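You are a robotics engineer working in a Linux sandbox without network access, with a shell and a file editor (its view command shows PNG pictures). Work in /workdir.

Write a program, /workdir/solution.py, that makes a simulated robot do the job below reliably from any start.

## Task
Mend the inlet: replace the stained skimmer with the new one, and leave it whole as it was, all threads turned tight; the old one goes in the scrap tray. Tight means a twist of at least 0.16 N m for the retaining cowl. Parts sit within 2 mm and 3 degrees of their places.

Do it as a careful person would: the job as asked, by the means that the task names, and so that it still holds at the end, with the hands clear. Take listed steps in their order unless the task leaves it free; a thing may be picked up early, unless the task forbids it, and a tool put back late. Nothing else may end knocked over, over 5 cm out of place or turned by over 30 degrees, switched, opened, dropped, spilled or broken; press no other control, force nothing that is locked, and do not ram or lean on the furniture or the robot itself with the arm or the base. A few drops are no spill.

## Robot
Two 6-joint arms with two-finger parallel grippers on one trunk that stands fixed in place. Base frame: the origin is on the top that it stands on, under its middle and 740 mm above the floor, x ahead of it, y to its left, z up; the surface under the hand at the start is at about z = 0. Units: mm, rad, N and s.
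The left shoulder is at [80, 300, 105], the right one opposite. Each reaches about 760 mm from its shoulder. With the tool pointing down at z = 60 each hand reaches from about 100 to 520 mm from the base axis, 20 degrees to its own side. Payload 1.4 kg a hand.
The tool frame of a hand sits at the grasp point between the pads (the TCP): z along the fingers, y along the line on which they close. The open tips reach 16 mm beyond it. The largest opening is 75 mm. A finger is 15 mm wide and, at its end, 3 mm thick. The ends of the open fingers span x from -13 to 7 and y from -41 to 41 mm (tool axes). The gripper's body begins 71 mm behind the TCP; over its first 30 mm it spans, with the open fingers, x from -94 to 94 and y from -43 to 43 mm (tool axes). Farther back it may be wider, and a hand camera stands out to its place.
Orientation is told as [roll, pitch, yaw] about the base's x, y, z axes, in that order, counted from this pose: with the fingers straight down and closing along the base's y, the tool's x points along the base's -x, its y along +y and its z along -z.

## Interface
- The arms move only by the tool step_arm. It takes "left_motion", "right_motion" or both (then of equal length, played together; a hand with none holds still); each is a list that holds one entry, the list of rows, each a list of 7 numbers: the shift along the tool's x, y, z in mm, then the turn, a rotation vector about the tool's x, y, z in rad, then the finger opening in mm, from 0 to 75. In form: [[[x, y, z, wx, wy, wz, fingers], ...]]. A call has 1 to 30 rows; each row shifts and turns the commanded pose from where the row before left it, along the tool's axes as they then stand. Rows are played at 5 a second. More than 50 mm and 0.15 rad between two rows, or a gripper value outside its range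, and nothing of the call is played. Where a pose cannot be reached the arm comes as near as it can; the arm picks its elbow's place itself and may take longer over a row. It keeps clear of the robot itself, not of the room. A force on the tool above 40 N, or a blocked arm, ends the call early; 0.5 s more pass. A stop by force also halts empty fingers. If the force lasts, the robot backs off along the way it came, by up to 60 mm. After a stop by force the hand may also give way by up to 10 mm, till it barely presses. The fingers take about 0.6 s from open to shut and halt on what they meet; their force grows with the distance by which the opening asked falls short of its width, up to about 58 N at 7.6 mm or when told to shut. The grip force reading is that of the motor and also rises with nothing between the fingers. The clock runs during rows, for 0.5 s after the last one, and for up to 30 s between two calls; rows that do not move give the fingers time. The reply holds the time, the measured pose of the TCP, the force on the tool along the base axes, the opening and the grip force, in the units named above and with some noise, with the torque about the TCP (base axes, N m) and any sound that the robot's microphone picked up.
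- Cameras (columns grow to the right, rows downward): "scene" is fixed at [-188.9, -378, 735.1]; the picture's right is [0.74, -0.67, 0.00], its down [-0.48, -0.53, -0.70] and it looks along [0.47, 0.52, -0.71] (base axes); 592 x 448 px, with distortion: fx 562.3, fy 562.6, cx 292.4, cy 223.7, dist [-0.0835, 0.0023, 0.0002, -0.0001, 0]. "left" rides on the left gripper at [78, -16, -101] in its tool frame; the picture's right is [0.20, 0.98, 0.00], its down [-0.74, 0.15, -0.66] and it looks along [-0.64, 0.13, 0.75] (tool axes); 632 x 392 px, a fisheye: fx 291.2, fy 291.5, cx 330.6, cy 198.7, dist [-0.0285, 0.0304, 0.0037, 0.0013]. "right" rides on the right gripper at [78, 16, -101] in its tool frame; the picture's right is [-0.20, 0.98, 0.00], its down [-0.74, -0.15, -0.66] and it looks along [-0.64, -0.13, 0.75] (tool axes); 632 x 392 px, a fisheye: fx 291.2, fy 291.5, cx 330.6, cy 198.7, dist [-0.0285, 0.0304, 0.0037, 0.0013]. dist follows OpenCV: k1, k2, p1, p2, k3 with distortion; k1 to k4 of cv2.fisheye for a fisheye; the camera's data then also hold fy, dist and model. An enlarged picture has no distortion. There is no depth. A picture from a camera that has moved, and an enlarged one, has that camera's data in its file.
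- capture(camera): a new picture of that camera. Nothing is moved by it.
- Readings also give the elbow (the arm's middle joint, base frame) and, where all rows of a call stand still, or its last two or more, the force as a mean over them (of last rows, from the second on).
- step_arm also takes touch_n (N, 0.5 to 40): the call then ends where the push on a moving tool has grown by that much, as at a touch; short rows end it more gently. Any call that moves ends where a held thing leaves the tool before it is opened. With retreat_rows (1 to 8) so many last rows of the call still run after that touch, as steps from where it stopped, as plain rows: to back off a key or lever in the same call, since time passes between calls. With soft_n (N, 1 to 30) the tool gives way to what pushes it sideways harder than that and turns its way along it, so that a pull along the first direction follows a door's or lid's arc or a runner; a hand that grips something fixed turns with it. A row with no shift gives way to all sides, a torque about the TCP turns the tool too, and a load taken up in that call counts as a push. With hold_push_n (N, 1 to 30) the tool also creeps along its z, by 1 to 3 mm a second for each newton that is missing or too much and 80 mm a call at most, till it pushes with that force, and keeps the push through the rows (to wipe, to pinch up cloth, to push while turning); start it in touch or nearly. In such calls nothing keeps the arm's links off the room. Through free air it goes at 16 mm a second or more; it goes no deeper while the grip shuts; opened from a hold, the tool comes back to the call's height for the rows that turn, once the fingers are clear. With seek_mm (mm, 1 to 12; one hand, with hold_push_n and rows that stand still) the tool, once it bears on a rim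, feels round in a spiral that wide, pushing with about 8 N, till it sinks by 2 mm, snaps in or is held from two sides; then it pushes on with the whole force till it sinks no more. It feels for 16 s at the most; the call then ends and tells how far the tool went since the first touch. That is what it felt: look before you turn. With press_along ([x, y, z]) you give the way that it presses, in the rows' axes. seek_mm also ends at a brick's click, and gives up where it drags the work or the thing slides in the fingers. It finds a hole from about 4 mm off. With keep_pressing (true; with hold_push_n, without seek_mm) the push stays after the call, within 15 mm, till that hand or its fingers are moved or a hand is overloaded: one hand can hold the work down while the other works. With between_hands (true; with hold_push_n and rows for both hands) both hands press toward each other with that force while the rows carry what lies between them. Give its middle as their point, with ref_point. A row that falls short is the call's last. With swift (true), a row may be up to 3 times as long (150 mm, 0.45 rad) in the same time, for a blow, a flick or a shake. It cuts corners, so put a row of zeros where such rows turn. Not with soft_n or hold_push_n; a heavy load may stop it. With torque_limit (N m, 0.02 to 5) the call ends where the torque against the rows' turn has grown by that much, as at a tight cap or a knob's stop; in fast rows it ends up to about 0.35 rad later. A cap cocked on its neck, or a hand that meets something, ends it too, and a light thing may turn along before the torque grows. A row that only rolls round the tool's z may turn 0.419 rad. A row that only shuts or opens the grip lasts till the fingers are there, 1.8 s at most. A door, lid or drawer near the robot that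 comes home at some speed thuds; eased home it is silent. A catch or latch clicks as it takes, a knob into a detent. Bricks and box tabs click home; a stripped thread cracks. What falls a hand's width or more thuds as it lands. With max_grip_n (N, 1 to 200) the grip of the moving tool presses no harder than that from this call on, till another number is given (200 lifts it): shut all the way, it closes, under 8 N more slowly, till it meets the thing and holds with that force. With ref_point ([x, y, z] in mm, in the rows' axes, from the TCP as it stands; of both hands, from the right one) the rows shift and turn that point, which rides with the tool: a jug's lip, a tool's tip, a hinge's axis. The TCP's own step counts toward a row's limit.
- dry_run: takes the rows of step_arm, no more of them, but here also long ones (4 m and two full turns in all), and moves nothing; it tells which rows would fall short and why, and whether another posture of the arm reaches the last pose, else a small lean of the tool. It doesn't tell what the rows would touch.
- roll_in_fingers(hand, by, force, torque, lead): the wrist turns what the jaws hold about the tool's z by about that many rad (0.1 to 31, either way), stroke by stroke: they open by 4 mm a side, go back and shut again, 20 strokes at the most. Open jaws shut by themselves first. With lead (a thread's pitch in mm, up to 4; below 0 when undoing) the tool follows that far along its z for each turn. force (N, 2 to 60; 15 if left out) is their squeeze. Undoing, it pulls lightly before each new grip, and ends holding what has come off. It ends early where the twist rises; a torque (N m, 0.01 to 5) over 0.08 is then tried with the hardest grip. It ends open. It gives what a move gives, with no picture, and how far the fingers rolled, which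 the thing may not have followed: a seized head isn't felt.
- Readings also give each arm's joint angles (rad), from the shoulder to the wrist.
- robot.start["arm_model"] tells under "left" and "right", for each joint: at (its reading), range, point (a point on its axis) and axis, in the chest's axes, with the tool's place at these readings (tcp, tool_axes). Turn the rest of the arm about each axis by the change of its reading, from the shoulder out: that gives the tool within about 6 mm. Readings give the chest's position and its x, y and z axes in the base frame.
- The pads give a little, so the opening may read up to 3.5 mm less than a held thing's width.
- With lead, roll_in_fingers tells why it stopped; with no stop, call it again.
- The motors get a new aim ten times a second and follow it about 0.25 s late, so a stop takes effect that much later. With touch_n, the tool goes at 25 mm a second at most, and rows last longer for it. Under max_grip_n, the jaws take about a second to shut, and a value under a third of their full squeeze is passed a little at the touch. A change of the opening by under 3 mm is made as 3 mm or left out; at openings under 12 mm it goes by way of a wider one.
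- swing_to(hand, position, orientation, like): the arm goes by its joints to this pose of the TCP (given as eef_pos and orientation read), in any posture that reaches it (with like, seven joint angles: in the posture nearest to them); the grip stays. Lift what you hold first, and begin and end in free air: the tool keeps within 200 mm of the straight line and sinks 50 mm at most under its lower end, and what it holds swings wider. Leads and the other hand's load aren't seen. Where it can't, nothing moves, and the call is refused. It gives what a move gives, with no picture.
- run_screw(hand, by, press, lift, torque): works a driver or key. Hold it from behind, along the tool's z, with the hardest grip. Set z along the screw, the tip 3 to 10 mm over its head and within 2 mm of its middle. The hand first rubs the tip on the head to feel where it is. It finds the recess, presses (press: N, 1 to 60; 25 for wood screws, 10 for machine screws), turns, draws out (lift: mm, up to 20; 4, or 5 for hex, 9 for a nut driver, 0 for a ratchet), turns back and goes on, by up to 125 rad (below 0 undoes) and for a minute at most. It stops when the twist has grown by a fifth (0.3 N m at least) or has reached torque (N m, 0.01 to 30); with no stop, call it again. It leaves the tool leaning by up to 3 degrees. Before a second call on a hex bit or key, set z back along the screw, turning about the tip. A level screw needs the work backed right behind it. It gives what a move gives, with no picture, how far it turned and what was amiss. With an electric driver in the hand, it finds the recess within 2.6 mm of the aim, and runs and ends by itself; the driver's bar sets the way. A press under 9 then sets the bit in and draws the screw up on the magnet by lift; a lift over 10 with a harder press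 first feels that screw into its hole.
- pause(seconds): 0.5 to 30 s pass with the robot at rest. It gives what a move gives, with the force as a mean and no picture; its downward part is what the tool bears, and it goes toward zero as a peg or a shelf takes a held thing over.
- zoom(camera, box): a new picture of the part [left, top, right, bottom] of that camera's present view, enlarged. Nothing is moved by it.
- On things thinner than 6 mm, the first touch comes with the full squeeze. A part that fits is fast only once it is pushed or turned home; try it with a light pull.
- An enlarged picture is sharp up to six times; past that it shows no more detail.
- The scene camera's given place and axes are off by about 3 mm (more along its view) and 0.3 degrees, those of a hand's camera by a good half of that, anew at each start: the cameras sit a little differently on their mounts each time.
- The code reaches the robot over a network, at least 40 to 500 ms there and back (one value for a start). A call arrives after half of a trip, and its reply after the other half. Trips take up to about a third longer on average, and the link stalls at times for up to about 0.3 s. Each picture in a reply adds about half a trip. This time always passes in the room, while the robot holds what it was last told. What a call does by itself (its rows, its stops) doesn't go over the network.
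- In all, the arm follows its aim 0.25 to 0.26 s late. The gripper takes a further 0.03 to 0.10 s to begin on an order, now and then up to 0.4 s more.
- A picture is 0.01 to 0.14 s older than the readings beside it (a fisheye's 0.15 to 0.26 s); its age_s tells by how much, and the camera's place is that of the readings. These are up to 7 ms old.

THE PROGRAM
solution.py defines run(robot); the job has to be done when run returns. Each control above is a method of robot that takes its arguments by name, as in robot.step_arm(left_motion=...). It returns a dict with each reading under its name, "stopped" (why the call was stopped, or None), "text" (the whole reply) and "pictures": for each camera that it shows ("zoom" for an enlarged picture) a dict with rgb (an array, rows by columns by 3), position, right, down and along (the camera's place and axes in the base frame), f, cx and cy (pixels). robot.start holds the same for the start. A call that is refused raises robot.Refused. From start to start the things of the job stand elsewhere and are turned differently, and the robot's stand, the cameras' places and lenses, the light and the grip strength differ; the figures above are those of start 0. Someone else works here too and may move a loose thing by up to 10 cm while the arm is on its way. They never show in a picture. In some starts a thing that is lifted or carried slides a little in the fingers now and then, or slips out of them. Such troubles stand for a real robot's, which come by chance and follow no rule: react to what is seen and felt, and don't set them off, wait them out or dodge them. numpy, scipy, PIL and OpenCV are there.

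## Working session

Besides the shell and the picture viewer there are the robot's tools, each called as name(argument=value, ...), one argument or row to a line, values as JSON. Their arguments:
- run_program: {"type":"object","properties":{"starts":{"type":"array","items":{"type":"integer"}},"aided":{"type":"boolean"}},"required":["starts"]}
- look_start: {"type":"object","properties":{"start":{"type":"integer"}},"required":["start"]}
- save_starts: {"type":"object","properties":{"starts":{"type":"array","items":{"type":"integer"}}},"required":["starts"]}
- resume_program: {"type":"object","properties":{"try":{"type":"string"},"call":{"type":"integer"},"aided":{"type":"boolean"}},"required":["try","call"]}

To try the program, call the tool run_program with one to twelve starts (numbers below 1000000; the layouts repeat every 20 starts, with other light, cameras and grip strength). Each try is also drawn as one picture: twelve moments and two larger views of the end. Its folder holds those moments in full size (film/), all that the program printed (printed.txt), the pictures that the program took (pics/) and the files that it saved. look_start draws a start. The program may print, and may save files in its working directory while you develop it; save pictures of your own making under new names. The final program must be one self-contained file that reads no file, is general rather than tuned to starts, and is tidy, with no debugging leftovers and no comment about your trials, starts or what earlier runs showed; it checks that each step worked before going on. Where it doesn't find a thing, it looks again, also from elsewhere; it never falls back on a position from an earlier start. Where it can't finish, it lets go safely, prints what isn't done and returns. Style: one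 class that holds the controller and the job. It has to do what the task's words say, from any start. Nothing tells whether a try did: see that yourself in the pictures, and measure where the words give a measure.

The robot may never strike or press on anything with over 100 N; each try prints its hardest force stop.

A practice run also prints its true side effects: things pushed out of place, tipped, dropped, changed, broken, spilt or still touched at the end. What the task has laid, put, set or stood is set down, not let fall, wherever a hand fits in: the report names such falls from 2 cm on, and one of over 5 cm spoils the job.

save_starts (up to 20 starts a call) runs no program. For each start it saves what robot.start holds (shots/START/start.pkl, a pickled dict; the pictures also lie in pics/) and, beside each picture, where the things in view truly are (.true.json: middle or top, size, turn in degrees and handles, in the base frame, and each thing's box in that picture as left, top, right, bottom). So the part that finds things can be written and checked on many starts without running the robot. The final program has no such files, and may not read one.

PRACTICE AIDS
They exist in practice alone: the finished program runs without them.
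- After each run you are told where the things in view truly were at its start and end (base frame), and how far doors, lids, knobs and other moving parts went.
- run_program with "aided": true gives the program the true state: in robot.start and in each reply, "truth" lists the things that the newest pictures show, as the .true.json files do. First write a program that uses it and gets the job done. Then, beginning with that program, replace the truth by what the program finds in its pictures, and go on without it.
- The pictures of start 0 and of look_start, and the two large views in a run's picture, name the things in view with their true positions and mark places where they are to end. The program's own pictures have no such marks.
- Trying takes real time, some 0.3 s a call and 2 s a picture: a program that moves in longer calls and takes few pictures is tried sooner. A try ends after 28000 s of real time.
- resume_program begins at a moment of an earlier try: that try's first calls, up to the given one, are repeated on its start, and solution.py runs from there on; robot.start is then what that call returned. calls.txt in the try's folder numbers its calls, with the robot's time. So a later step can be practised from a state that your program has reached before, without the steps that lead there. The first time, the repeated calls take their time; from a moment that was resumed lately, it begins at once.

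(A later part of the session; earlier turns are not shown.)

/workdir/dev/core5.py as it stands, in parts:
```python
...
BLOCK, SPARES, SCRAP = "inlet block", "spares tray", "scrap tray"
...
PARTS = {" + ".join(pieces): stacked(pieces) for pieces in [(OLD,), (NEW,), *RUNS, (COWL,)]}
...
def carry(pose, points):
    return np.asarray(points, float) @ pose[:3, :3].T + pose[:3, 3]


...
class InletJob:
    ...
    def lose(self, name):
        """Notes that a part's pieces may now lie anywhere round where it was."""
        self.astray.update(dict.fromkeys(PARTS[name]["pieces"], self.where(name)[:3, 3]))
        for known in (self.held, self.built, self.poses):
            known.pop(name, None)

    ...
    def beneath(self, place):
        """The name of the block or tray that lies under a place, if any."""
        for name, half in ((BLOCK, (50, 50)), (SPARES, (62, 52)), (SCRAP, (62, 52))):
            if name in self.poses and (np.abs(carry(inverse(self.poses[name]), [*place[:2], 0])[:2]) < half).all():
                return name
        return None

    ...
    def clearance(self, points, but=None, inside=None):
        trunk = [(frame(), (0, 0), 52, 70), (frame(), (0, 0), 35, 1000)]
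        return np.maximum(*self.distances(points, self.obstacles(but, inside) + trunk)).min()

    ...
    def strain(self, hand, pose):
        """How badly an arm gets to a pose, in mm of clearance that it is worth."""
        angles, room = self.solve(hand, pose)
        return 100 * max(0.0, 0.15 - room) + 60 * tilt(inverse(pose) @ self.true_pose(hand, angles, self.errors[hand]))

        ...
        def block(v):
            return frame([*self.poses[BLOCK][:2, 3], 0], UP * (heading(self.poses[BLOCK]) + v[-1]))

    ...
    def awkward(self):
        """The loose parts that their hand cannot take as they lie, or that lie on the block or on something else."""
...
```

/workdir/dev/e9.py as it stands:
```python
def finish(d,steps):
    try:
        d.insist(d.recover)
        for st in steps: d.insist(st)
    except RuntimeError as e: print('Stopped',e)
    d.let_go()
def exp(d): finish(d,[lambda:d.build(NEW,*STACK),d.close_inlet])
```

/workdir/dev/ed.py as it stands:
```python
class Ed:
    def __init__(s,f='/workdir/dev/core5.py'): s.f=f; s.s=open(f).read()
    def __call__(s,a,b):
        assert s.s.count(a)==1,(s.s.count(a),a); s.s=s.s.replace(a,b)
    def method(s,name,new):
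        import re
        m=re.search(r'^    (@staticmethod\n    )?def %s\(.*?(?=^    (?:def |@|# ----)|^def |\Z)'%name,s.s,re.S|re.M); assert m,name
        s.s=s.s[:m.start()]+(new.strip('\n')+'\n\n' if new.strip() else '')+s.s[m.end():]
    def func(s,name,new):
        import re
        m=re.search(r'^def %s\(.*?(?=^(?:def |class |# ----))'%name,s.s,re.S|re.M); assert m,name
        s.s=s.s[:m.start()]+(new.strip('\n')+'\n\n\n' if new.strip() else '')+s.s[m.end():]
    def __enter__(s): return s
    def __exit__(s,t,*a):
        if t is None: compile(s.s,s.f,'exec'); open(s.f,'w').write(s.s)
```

```bash
cd /workdir/dev; export OMP_NUM_THREADS=1; cat > /tmp/p.py <<'E'
import sys; sys.path.insert(0,'/workdir/dev')
from ed import Ed
with Ed() as rep:
    rep('''        if self.state[hand + "_width"] < 2 * PARTS[name]["tiers"][0][0] - 12:
            if name in self.built:
                del self.held[name]
            else:
                self.lose(name)
            raise RuntimeError(f"the {name} slipped out of the fingers")
''','''        if self.state[hand + "_width"] < 5:
            if name in self.built:
                del self.held[name]
            else:
                self.lose(name)
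            raise RuntimeError(f"the {name} slipped out of the fingers")
''')
    rep.method('rate_slanted','''
    def rate_slanted(self, hand, pose, hull, name):
        """The merit of a pose of the hand by the room round it. The wrist keeps off the robot, and the leaflet leans back behind the block."""
        points = carry(pose, hull)
        wrist = 6 + carry(pose, [0, 0, -240])[0] - min(140.0, pose[0, 3])
        leaflet = self.poses[BLOCK][0, 3] + 70 - (points @ [1, 0, -0.3]).max()
        return 3 * min(6.0, wrist, leaflet, self.clearance(points, name, self.beneath(pose[:3, 3]))) - self.strain(hand, pose)
''')
    rep('''                raise RuntimeError(f"the {' and the '.join([*self.astray, *self.awkward()])} cannot be got at")''',
        '''                raise LookupError(f"the {' and the '.join([*self.astray, *self.awkward()])} cannot be got at")''')
    rep('''        raise RuntimeError("the parts cannot all be stood up")''','''        raise LookupError("the parts cannot all be stood up")''')
    rep('''        except (RuntimeError, self.robot.Refused) as trouble:
            print(f"Stopped''','''        except (RuntimeError, LookupError, self.robot.Refused) as trouble:
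            print(f"Stopped''')
E
python3 /tmp/p.py; sed -i 's/except RuntimeError as e: print(.Stopped/except (RuntimeError,LookupError) as e: print(\x27Stopped/' e_stage.py e9.py; cat full.py scan.py slides.py; python3 build.py core5.py full.py
```

```text
def exp(d): d.mend()
import sys,re,glob,numpy as np,ast
# summary of anomalies in runs
for d in sorted(glob.glob('/workdir/runs/%s_*'%sys.argv[1]),key=lambda s:int(s.split('start')[-1])):
    L=open(d+'/dev.txt').read().split('\n'); F=[]; sh={}; out=[]; lr=[]; tw=[]; tight=False; W=[]
    for l in L:
        g=re.search(r' F (\[.*?\]) (\S+) w (\S+) (\S+)',l)
        if g:
            if float(g[4])<2: F.append(np.linalg.norm(ast.literal_eval(g[1])))
            if tight and float(g[4])>20: tw.append(float(g[2]))
            if 'max_grip' in l and 20<float(g[3])<45: W.append(g[3])
        g=re.search(r'fit (.{9}) ok (\S+)/(\d+)',l)
        if g: sh[g[1][:3]]=min(sh.get(g[1][:3],(9,0)),(float(g[2]),int(g[3])))
        g=re.search(r'learn (\S+)',l)
        if g: lr.append(float(g[1]))
        if '> tighten' in l: tight=True
        if 'FAIL' in l or '!!' in l or ('NOTE' in l and 'torque grew' not in l and 'push on' not in l and 'stops so far' not in l[:40]): out.append(l[:150])
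    print(d.split('/')[-1],'Fopen95 %.1f max %.1f'%(np.percentile(F,95),max(F)),'learn',max(lr),{k:v[0] for k,v in sh.items()},'W',*W,'tw',tw[:30],L[-2])
    for l in out[:int(sys.argv[2]) if len(sys.argv)>2 else 5]: print('     ',l)
import sys,re,glob,numpy as np
# in-hand shifts and slack grips
for d in sorted(glob.glob('/workdir/runs/%s_*'%sys.argv[1]),key=lambda s:int(s.split('start')[-1])):
    L=open(d+'/dev.txt').read().split('\n'); gf=0; w=75; out=[]; shut=False; first=False
    for l in L:
        g=re.search(r' w (\S+) (\S+) q',l)
        if g:
            w,gf=float(g[1]),float(g[2])
            if 'max_grip' in l and '6 rows' in l: shut=True; w0,g0=w,gf; first=True
            elif 'max_grip' in l: shut=False
            elif shut and (abs(w-w0)>0.5 or gf<0.8*g0): out.append('grip %s w %.1f->%.1f f %.0f->%.0f'%(l.split()[0],w0,w,g0,gf)); w0,g0=w,gf
        g=re.search(r'fit (ret|sta|new).{6} ok (\S+)/\d+ \[.*?\] d \[(.*?)\] tilt (\S+)',l)
        if g and shut:
            v=np.array(g[3].split(),float)
            if np.linalg.norm(v)>(2.6 if first or g[1]=='ret' else 1.2) or float(g[4])>1.8: out.append('%s %s d%s t%s'%(l.split()[0],g[1],v.tolist(),g[4]))
            first=False
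    print(d.split('/')[-1],'; '.join(out)[:420])
```

run_program(
  starts=[60,61,62,63,64,65,66,67,68,69,70,71],
)

```text
start 60: the program ran to its end; ended at 592 s after 343 calls; force stops 0; side effects: none; picture: runs/028_start60/film.png
truly, at the start (base frame, mm): new skimmer middle [265.0, 184.0, 15.0], turned -12.0 degrees; gas cone middle [290.0, -10.0, 95.0], turned -90.0 degrees; retaining cowl middle [290.0, -10.0, 64.0], turned -90.0 degrees; scrap tray top [274.0, -166.0, 4.0], turned -98.0 degrees; yellow duster middle [408.0, 396.0, 17.0], its own corners [[301.0, 466.0, 1.0], [304.0, 364.0, 1.0], [497.0, 387.0, 1.0], [448.0, 505.0, 1.0]], 33% lying open; scrap tray middle [274.0, -166.0, 8.0], turned -98.0 degrees; spares tray middle [260.0, 166.0, 8.0], turned -81.0 degrees; ion inlet leaflet middle [533.0, -14.0, 133.0], turned -107.0 degrees; inlet block middle [290.0, -10.0, 24.0], turned -90.0 degrees
truly, at the end (base frame, mm): new skimmer middle [290.0, -10.0, 55.0], turned -14.0 degrees; gas cone middle [290.0, -10.0, 95.0], turned -83.0 degrees; retaining cowl middle [290.0, -10.0, 64.0], turned 9.0 degrees; stained skimmer middle [274.0, -167.0, 15.0], turned -88.0 degrees; scrap tray top [274.0, -166.0, 4.0], turned -98.0 degrees; spares tray middle [260.0, 166.0, 8.0], turned -81.0 degrees; scrap tray middle [274.0, -166.0, 8.0], turned -98.0 degrees; yellow duster middle [408.0, 396.0, 17.0], its own corners [[301.0, 466.0, 1.0], [304.0, 364.0, 1.0], [497.0, 387.0, 1.0], [448.0, 505.0, 1.0]], 33% lying open; inlet block middle [290.0, -10.0, 24.0], turned -90.0 degrees; ion inlet leaflet middle [533.0, -14.0, 133.0], turned -107.0 degrees
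The inlet is mended.

start 61: the program ran to its end; ended at 607 s after 360 calls; force stops 0; side effects: none; picture: runs/028_start61/film.png
truly, at the start (base frame, mm): new skimmer middle [249.0, 165.0, 15.0], turned 153.0 degrees; gas cone middle [290.0, -10.0, 95.0], turned -90.0 degrees; retaining cowl middle [290.0, -10.0, 64.0], turned -90.0 degrees; scrap tray top [304.0, -200.0, 4.0], turned -113.0 degrees; yellow duster middle [408.0, 396.0, 17.0], its own corners [[301.0, 466.0, 1.0], [304.0, 364.0, 1.0], [497.0, 387.0, 1.0], [448.0, 505.0, 1.0]], 33% lying open; scrap tray middle [304.0, -200.0, 8.0], turned -113.0 degrees; spares tray middle [260.0, 198.0, 8.0], turned -77.0 degrees; ion inlet leaflet middle [542.0, -98.0, 133.0], turned -76.0 degrees; inlet block middle [290.0, -10.0, 24.0], turned -90.0 degrees
truly, at the end (base frame, mm): new skimmer middle [290.0, -10.0, 55.0], turned 126.0 degrees; gas cone middle [290.0, -9.0, 95.0], turned -114.0 degrees; retaining cowl middle [290.0, -10.0, 64.0], turned 42.0 degrees; stained skimmer middle [303.0, -201.0, 15.0], turned -88.0 degrees; scrap tray top [304.0, -200.0, 4.0], turned -113.0 degrees; scrap tray middle [304.0, -200.0, 8.0], turned -113.0 degrees; spares tray middle [260.0, 198.0, 8.0], turned -77.0 degrees; yellow duster middle [408.0, 396.0, 17.0], its own corners [[301.0, 466.0, 1.0], [304.0, 364.0, 1.0], [497.0, 387.0, 1.0], [448.0, 505.0, 1.0]], 33% lying open; inlet block middle [290.0, -10.0, 24.0], turned -90.0 degrees; ion inlet leaflet middle [542.0, -98.0, 133.0], turned -76.0 degrees
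The inlet is mended.

start 62: the program ran to its end; ended at 677 s after 337 calls; force stops 0; side effects: none; picture: runs/028_start62/film.png
truly, at the start (base frame, mm): new skimmer middle [275.0, 227.0, 15.0], turned -120.0 degrees; gas cone middle [290.0, -10.0, 95.0], turned -90.0 degrees; retaining cowl middle [290.0, -10.0, 64.0], turned -90.0 degrees; scrap tray top [260.0, -213.0, 4.0], turned -113.0 degrees; yellow duster middle [408.0, 396.0, 17.0], its own corners [[301.0, 466.0, 1.0], [304.0, 364.0, 1.0], [497.0, 387.0, 1.0], [448.0, 505.0, 1.0]], 33% lying open; scrap tray middle [260.0, -213.0, 8.0], turned -113.0 degrees; spares tray middle [274.0, 188.0, 8.0], turned -111.0 degrees; ion inlet leaflet middle [507.0, -18.0, 133.0], turned -79.0 degrees; inlet block middle [290.0, -10.0, 24.0], turned -90.0 degrees
truly, at the end (base frame, mm): new skimmer middle [290.0, -10.0, 55.0], turned -127.0 degrees; gas cone middle [290.0, -9.0, 95.0], turned -95.0 degrees; retaining cowl middle [290.0, -10.0, 64.0], turned 160.0 degrees; stained skimmer middle [260.0, -212.0, 15.0], turned -89.0 degrees; scrap tray top [260.0, -213.0, 4.0], turned -113.0 degrees; scrap tray middle [260.0, -213.0, 8.0], turned -113.0 degrees; spares tray middle [274.0, 188.0, 8.0], turned -111.0 degrees; yellow duster middle [408.0, 396.0, 17.0], its own corners [[301.0, 466.0, 1.0], [304.0, 364.0, 1.0], [497.0, 387.0, 1.0], [448.0, 505.0, 1.0]], 33% lying open; inlet block middle [290.0, -10.0, 24.0], turned -90.0 degrees; ion inlet leaflet middle [507.0, -18.0, 133.0], turned -79.0 degrees
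The inlet is mended.

start 63: the program ran to its end; ended at 652 s after 358 calls; force stops 0; side effects: none; picture: runs/028_start63/film.png
truly, at the start (base frame, mm): new skimmer middle [242.0, 199.0, 15.0], turned 100.0 degrees; gas cone middle [290.0, -10.0, 95.0], turned -90.0 degrees; retaining cowl middle [290.0, -10.0, 64.0], turned -90.0 degrees; scrap tray top [271.0, -170.0, 4.0], turned -67.0 degrees; yellow duster middle [408.0, 396.0, 17.0], its own corners [[301.0, 466.0, 1.0], [304.0, 364.0, 1.0], [497.0, 387.0, 1.0], [448.0, 505.0, 1.0]], 33% lying open; ion inlet leaflet middle [480.0, -74.0, 133.0], turned -89.0 degrees; scrap tray middle [271.0, -170.0, 8.0], turned -67.0 degrees; spares tray middle [245.0, 180.0, 8.0], turned -82.0 degrees; inlet block middle [290.0, -10.0, 24.0], turned -90.0 degrees
truly, at the end (base frame, mm): new skimmer middle [290.0, -10.0, 55.0], turned 99.0 degrees; gas cone middle [290.0, -9.0, 95.0], turned -84.0 degrees; retaining cowl middle [290.0, -10.0, 64.0], turned 81.0 degrees; stained skimmer middle [270.0, -171.0, 15.0], turned -87.0 degrees; scrap tray top [271.0, -170.0, 4.0], turned -67.0 degrees; spares tray middle [246.0, 180.0, 8.0], turned -82.0 degrees; scrap tray middle [271.0, -170.0, 8.0], turned -67.0 degrees; yellow duster middle [408.0, 396.0, 17.0], its own corners [[301.0, 466.0, 1.0], [304.0, 364.0, 1.0], [497.0, 387.0, 1.0], [448.0, 505.0, 1.0]], 33% lying open; ion inlet leaflet middle [480.0, -74.0, 133.0], turned -89.0 degrees; inlet block middle [290.0, -10.0, 24.0], turned -90.0 degrees
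The inlet is mended.

start 64: the program ran to its end; ended at 688 s after 410 calls; force stops 0; side effects: none; picture: runs/028_start64/film.png
truly, at the start (base frame, mm): new skimmer middle [255.0, 168.0, 15.0], turned 124.0 degrees; gas cone middle [290.0, -10.0, 95.0], turned -90.0 degrees; retaining cowl middle [290.0, -10.0, 64.0], turned -90.0 degrees; scrap tray top [331.0, -199.0, 4.0], turned -111.0 degrees; yellow duster middle [408.0, 396.0, 17.0], its own corners [[301.0, 466.0, 1.0], [304.0, 364.0, 1.0], [497.0, 387.0, 1.0], [448.0, 505.0, 1.0]], 33% lying open; scrap tray middle [331.0, -199.0, 8.0], turned -111.0 degrees; spares tray middle [280.0, 154.0, 8.0], turned -88.0 degrees; ion inlet leaflet middle [548.0, 65.0, 133.0], turned -81.0 degrees; inlet block middle [290.0, -10.0, 24.0], turned -90.0 degrees
truly, at the end (base frame, mm): new skimmer middle [290.0, -10.0, 55.0], turned 135.0 degrees; white spacer ring middle [290.0, -9.0, 60.0], turned -93.0 degrees; sampling cone middle [290.0, -9.0, 73.0], turned -93.0 degrees; beige insulator ring middle [289.0, -9.0, 78.0], turned -93.0 degrees; gas cone middle [289.0, -9.0, 95.0], turned -93.0 degrees; retaining cowl middle [290.0, -10.0, 64.0], turned 11.0 degrees; stained skimmer middle [331.0, -199.0, 15.0], turned -89.0 degrees; scrap tray top [331.0, -199.0, 4.0], turned -111.0 degrees; scrap tray middle [331.0, -199.0, 8.0], turned -111.0 degrees; spares tray middle [280.0, 155.0, 8.0], turned -88.0 degrees; yellow duster middle [408.0, 396.0, 17.0], its own corners [[301.0, 466.0, 1.0], [304.0, 364.0, 1.0], [497.0, 387.0, 1.0], [448.0, 505.0, 1.0]], 33% lying open; inlet block middle [290.0, -10.0, 24.0], turned -90.0 degrees; ion inlet leaflet middle [548.0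, 65.0, 133.0], turned -81.0 degrees
Trying again: the new skimmer slipped out of the fingers.
Trying again: the new skimmer slipped out of the fingers.
The inlet is mended.

start 65: the program ran to its end; ended at 622 s after 355 calls; force stops 0; side effects: none; picture: runs/028_start65/film.png
truly, at the start (base frame, mm): new skimmer middle [223.0, 166.0, 15.0], turned 133.0 degrees; gas cone middle [240.0, -10.0, 95.0], turned -90.0 degrees; retaining cowl middle [240.0, -10.0, 64.0], turned -90.0 degrees; scrap tray top [228.0, -205.0, 4.0], turned -74.0 degrees; yellow duster middle [358.0, 396.0, 17.0], its own corners [[251.0, 466.0, 1.0], [254.0, 364.0, 1.0], [447.0, 387.0, 1.0], [398.0, 505.0, 1.0]], 33% lying open; scrap tray middle [228.0, -205.0, 8.0], turned -74.0 degrees; spares tray middle [237.0, 190.0, 8.0], turned -78.0 degrees; ion inlet leaflet middle [501.0, 20.0, 133.0], turned -84.0 degrees; inlet block middle [240.0, -10.0, 24.0], turned -90.0 degrees
truly, at the end (base frame, mm): new skimmer middle [240.0, -10.0, 55.0], turned 132.0 degrees; gas cone middle [240.0, -9.0, 95.0], turned -140.0 degrees; retaining cowl middle [240.0, -10.0, 64.0], turned 56.0 degrees; stained skimmer middle [228.0, -205.0, 15.0], turned -90.0 degrees; scrap tray top [228.0, -205.0, 4.0], turned -74.0 degrees; scrap tray middle [228.0, -205.0, 8.0], turned -74.0 degrees; spares tray middle [237.0, 190.0, 8.0], turned -78.0 degrees; yellow duster middle [358.0, 396.0, 17.0], its own corners [[251.0, 466.0, 1.0], [254.0, 364.0, 1.0], [447.0, 387.0, 1.0], [398.0, 505.0, 1.0]], 33% lying open; inlet block middle [240.0, -10.0, 24.0], turned -90.0 degrees; ion inlet leaflet middle [501.0, 20.0, 133.0], turned -84.0 degrees
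The inlet is mended.

start 66: the program ran to its end; ended at 599 s after 349 calls; force stops 0; side effects: none; picture: runs/028_start66/film.png
truly, at the start (base frame, mm): new skimmer middle [273.0, 264.0, 15.0], turned -59.0 degrees; gas cone middle [290.0, 90.0, 95.0], turned -90.0 degrees; retaining cowl middle [290.0, 90.0, 64.0], turned -90.0 degrees; scrap tray top [263.0, -126.0, 4.0], turned -56.0 degrees; spares tray middle [288.0, 282.0, 8.0], turned -116.0 degrees; yellow duster middle [408.0, 496.0, 17.0], its own corners [[301.0, 566.0, 1.0], [304.0, 464.0, 1.0], [497.0, 487.0, 1.0], [448.0, 605.0, 1.0]], 33% lying open; scrap tray middle [263.0, -126.0, 8.0], turned -56.0 degrees; ion inlet leaflet middle [548.0, 92.0, 133.0], turned -75.0 degrees; inlet block middle [290.0, 90.0, 24.0], turned -90.0 degrees
truly, at the end (base frame, mm): new skimmer middle [290.0, 90.0, 55.0], turned -65.0 degrees; gas cone middle [290.0, 89.0, 95.0], turned -83.0 degrees; retaining cowl middle [290.0, 90.0, 64.0], turned 15.0 degrees; stained skimmer middle [262.0, -128.0, 15.0], turned -59.0 degrees; scrap tray top [262.0, -128.0, 4.0], turned -56.0 degrees; spares tray middle [288.0, 282.0, 8.0], turned -116.0 degrees; scrap tray middle [262.0, -128.0, 8.0], turned -56.0 degrees; inlet block middle [290.0, 90.0, 24.0], turned -90.0 degrees; yellow duster middle [408.0, 496.0, 17.0], its own corners [[301.0, 566.0, 1.0], [304.0, 464.0, 1.0], [497.0, 487.0, 1.0], [448.0, 605.0, 1.0]], 33% lying open; ion inlet leaflet middle [548.0, 92.0, 133.0], turned -75.0 degrees
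The inlet is mended.

start 67: the program ran to its end; ended at 375 s after 176 calls; force stops 0; side effects: none; picture: runs/028_start67/film.png
truly, at the start (base frame, mm): new skimmer middle [246.0, 123.0, 15.0], turned -180.0 degrees; gas cone middle [290.0, -10.0, 95.0], turned -90.0 degrees; retaining cowl middle [290.0, -10.0, 64.0], turned -90.0 degrees; scrap tray top [305.0, -195.0, 4.0], turned -98.0 degrees; yellow duster middle [408.0, 396.0, 17.0], its own corners [[301.0, 466.0, 1.0], [304.0, 364.0, 1.0], [497.0, 387.0, 1.0], [448.0, 505.0, 1.0]], 33% lying open; scrap tray middle [305.0, -195.0, 8.0], turned -98.0 degrees; spares tray middle [237.0, 165.0, 8.0], turned -70.0 degrees; ion inlet leaflet middle [543.0, -39.0, 133.0], turned -80.0 degrees; inlet block middle [290.0, -10.0, 24.0], turned -90.0 degrees
truly, at the end (base frame, mm): new skimmer middle [246.0, 123.0, 15.0], turned -180.0 degrees; gas cone middle [287.0, -26.0, 95.0], turned -30.0 degrees; retaining cowl middle [287.0, -27.0, 69.0], turned 71.0 degrees; scrap tray top [305.0, -195.0, 4.0], turned -98.0 degrees; scrap tray middle [305.0, -195.0, 8.0], turned -98.0 degrees; spares tray middle [237.0, 165.0, 8.0], turned -70.0 degrees; yellow duster middle [408.0, 396.0, 17.0], its own corners [[301.0, 466.0, 1.0], [304.0, 364.0, 1.0], [497.0, 387.0, 1.0], [448.0, 505.0, 1.0]], 33% lying open; inlet block middle [287.0, -27.0, 24.0], turned -25.0 degrees; ion inlet leaflet middle [543.0, -39.0, 133.0], turned -80.0 degrees
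Trying again: the retaining cowl slipped out of the fingers.
Trying again: the retaining cowl slipped out of the fingers.
Trying again: the retaining cowl slipped out of the fingers.
Trying again: the retaining cowl slipped out of the fingers.
Trying again: the retaining cowl slipped out of the fingers.
Trying again: the retaining cowl slipped out of the fingers.
Stopped: the retaining cowl slipped out of the fingers. Not done: take the cowl off; take the rings and cones off; put the stained skimmer in the scrap tray; fit the new skimmer; fit the rings and cones; screw the cowl on tight.

start 68: the program ran to its end; ended at 619 s after 344 calls; force stops 0; side effects: none; picture: runs/028_start68/film.png
truly, at the start (base frame, mm): new skimmer middle [287.0, 160.0, 15.0], turned -33.0 degrees; gas cone middle [290.0, -10.0, 95.0], turned -90.0 degrees; retaining cowl middle [290.0, -10.0, 64.0], turned -90.0 degrees; scrap tray top [269.0, -187.0, 4.0], turned -105.0 degrees; yellow duster middle [408.0, 396.0, 17.0], its own corners [[301.0, 466.0, 1.0], [304.0, 364.0, 1.0], [497.0, 387.0, 1.0], [448.0, 505.0, 1.0]], 33% lying open; scrap tray middle [269.0, -187.0, 8.0], turned -105.0 degrees; spares tray middle [255.0, 196.0, 8.0], turned -76.0 degrees; ion inlet leaflet middle [492.0, 53.0, 133.0], turned -90.0 degrees; inlet block middle [290.0, -10.0, 24.0], turned -90.0 degrees
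truly, at the end (base frame, mm): new skimmer middle [290.0, -10.0, 55.0], turned -31.0 degrees; gas cone middle [290.0, -9.0, 95.0], turned -115.0 degrees; retaining cowl middle [290.0, -10.0, 64.0], turned 119.0 degrees; stained skimmer middle [267.0, -188.0, 15.0], turned -93.0 degrees; scrap tray top [268.0, -187.0, 4.0], turned -105.0 degrees; scrap tray middle [268.0, -187.0, 8.0], turned -105.0 degrees; spares tray middle [255.0, 196.0, 8.0], turned -76.0 degrees; yellow duster middle [408.0, 396.0, 17.0], its own corners [[301.0, 466.0, 1.0], [304.0, 364.0, 1.0], [497.0, 387.0, 1.0], [448.0, 505.0, 1.0]], 33% lying open; inlet block middle [290.0, -10.0, 24.0], turned -90.0 degrees; ion inlet leaflet middle [492.0, 53.0, 133.0], turned -90.0 degrees
The inlet is mended.

start 69: the program ran to its end; ended at 632 s after 351 calls; force stops 0; side effects: none; picture: runs/028_start69/film.png
truly, at the start (base frame, mm): new skimmer middle [237.0, 140.0, 15.0], turned 24.0 degrees; gas cone middle [290.0, -10.0, 95.0], turned -90.0 degrees; retaining cowl middle [290.0, -10.0, 64.0], turned -90.0 degrees; scrap tray top [310.0, -172.0, 4.0], turned -72.0 degrees; yellow duster middle [408.0, 396.0, 17.0], its own corners [[301.0, 466.0, 1.0], [304.0, 364.0, 1.0], [497.0, 387.0, 1.0], [448.0, 505.0, 1.0]], 33% lying open; scrap tray middle [310.0, -172.0, 8.0], turned -72.0 degrees; spares tray middle [262.0, 150.0, 8.0], turned -116.0 degrees; ion inlet leaflet middle [500.0, -59.0, 133.0], turned -89.0 degrees; inlet block middle [290.0, -10.0, 24.0], turned -90.0 degrees
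truly, at the end (base frame, mm): new skimmer middle [290.0, -10.0, 55.0], turned 27.0 degrees; gas cone middle [289.0, -10.0, 95.0], turned -93.0 degrees; retaining cowl middle [290.0, -10.0, 64.0], turned 14.0 degrees; stained skimmer middle [309.0, -172.0, 15.0], turned -93.0 degrees; scrap tray top [310.0, -172.0, 4.0], turned -72.0 degrees; scrap tray middle [310.0, -172.0, 8.0], turned -72.0 degrees; spares tray middle [262.0, 150.0, 8.0], turned -116.0 degrees; yellow duster middle [408.0, 396.0, 17.0], its own corners [[301.0, 466.0, 1.0], [304.0, 364.0, 1.0], [497.0, 387.0, 1.0], [448.0, 505.0, 1.0]], 33% lying open; inlet block middle [290.0, -10.0, 24.0], turned -90.0 degrees; ion inlet leaflet middle [500.0, -59.0, 133.0], turned -89.0 degrees
The inlet is mended.

start 70: the program ran to its end; ended at 668 s after 382 calls; force stops 0; side effects: none; picture: runs/028_start70/film.png
truly, at the start (base frame, mm): new skimmer middle [278.0, 168.0, 15.0], turned -74.0 degrees; gas cone middle [290.0, -10.0, 95.0], turned -90.0 degrees; retaining cowl middle [290.0, -10.0, 64.0], turned -90.0 degrees; scrap tray top [279.0, -174.0, 4.0], turned -54.0 degrees; yellow duster middle [408.0, 396.0, 17.0], its own corners [[301.0, 466.0, 1.0], [304.0, 364.0, 1.0], [497.0, 387.0, 1.0], [448.0, 505.0, 1.0]], 33% lying open; scrap tray middle [279.0, -174.0, 8.0], turned -54.0 degrees; spares tray middle [285.0, 153.0, 8.0], turned -87.0 degrees; ion inlet leaflet middle [542.0, -79.0, 133.0], turned -90.0 degrees; inlet block middle [290.0, -10.0, 24.0], turned -90.0 degrees
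truly, at the end (base frame, mm): new skimmer middle [290.0, -10.0, 55.0], turned -71.0 degrees; gas cone middle [289.0, -10.0, 95.0], turned -104.0 degrees; retaining cowl middle [290.0, -10.0, 64.0], turned 6.0 degrees; stained skimmer middle [277.0, -176.0, 15.0], turned -93.0 degrees; scrap tray top [279.0, -174.0, 4.0], turned -54.0 degrees; scrap tray middle [279.0, -174.0, 8.0], turned -54.0 degrees; spares tray middle [285.0, 153.0, 8.0], turned -87.0 degrees; yellow duster middle [408.0, 396.0, 17.0], its own corners [[301.0, 466.0, 1.0], [304.0, 364.0, 1.0], [497.0, 387.0, 1.0], [448.0, 505.0, 1.0]], 33% lying open; inlet block middle [290.0, -10.0, 24.0], turned -90.0 degrees; ion inlet leaflet middle [542.0, -79.0, 133.0], turned -90.0 degrees
The inlet is mended.

start 71: the program ran to its end; ended at 685 s after 345 calls; force stops 0; side effects: none; picture: runs/028_start71/film.png
truly, at the start (base frame, mm): new skimmer middle [266.0, 146.0, 15.0], turned -1.0 degrees; gas cone middle [290.0, -10.0, 95.0], turned -90.0 degrees; retaining cowl middle [290.0, -10.0, 64.0], turned -90.0 degrees; scrap tray top [251.0, -214.0, 4.0], turned -91.0 degrees; yellow duster middle [408.0, 396.0, 17.0], its own corners [[301.0, 466.0, 1.0], [304.0, 364.0, 1.0], [497.0, 387.0, 1.0], [448.0, 505.0, 1.0]], 33% lying open; scrap tray middle [251.0, -214.0, 8.0], turned -91.0 degrees; spares tray middle [255.0, 167.0, 8.0], turned -74.0 degrees; ion inlet leaflet middle [494.0, -12.0, 133.0], turned -100.0 degrees; inlet block middle [290.0, -10.0, 24.0], turned -90.0 degrees
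truly, at the end (base frame, mm): new skimmer middle [290.0, -9.0, 55.0], turned 0.0 degrees; gas cone middle [290.0, -10.0, 95.0], turned -93.0 degrees; retaining cowl middle [290.0, -10.0, 64.0], turned 93.0 degrees; stained skimmer middle [251.0, -214.0, 15.0], turned -86.0 degrees; scrap tray top [251.0, -214.0, 4.0], turned -91.0 degrees; scrap tray middle [251.0, -214.0, 8.0], turned -91.0 degrees; spares tray middle [255.0, 167.0, 8.0], turned -74.0 degrees; yellow duster middle [408.0, 396.0, 17.0], its own corners [[301.0, 466.0, 1.0], [304.0, 364.0, 1.0], [497.0, 387.0, 1.0], [448.0, 505.0, 1.0]], 33% lying open; inlet block middle [290.0, -10.0, 24.0], turned -90.0 degrees; ion inlet leaflet middle [494.0, -12.0, 133.0], turned -100.0 degrees
The inlet is mended.
```

```bash
cd /workdir/dev; ls; ls /workdir/runs | tail -20; cat lg.sh; wc -l core5.py
```

```text
base0.py
bench.py
build.py
cal1.py
cal2.py
cal3.py
cal4.py
cal5.py
cal_004_start0.pkl
cal_004_start0b.pkl
cal_004_start4.pkl
cal_004_start4b.pkl
core1.py
core2.py
core3.py
core3_b018.py
core4.py
core5.py
core5_a.py
core5_b.py
devtail.py
e1.py
e10.py
e2.py
e3.py
e4.py
e5.py
e6.py
e7.py
e8.py
e9.py
e_drop.py
e_stage.py
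ed.py
fing.py
fits.py
full.py
geo1.py
geo2.py
geo3.py
geo4.py
kin.py
last.sh
lay.py
lg.sh
mk.sh
mont.py
off.py
p1.py
p2.py
p3.py
p4.py
scan.py
seg.sh
slides.py
store.pkl
t1.py
t10.py
t11.py
t12.py
t13.py
t14.py
t15.py
t16.py
t17.py
t18.py
t19.py
t2.py
t20.py
t21.py
t22.py
t23.py
t24.py
t25.py
t26.py
t27.py
t28.py
t29.py
t3.py
t30.py
t31.py
t32.py
t33.py
t4.py
t5.py
t6.py
t7.py
t8.py
t9.py
txt.py
vis0.py
020_start59
021_start40
022_start40
023_start46
024_start46
025_start46
026_start46
027_start40
028_start60
028_start61
028_start62
028_start63
028_start64
028_start65
028_start66
028_start67
028_start68
028_start69
028_start70
028_start71
#!/bin/bash
date; cd /workdir/runs/$1*; grep -v "  \. \|inlet blo ok\|< hover" dev.txt | cut -c1-210 | awk '/TRUE/{k=$0; sub(/^#[0-9]+ t[0-9]+ +/,"",k); if(k in s) next; s[k]=1} {print}' | sed -n "${2:-1,\$}p"
1631 core5.py
```

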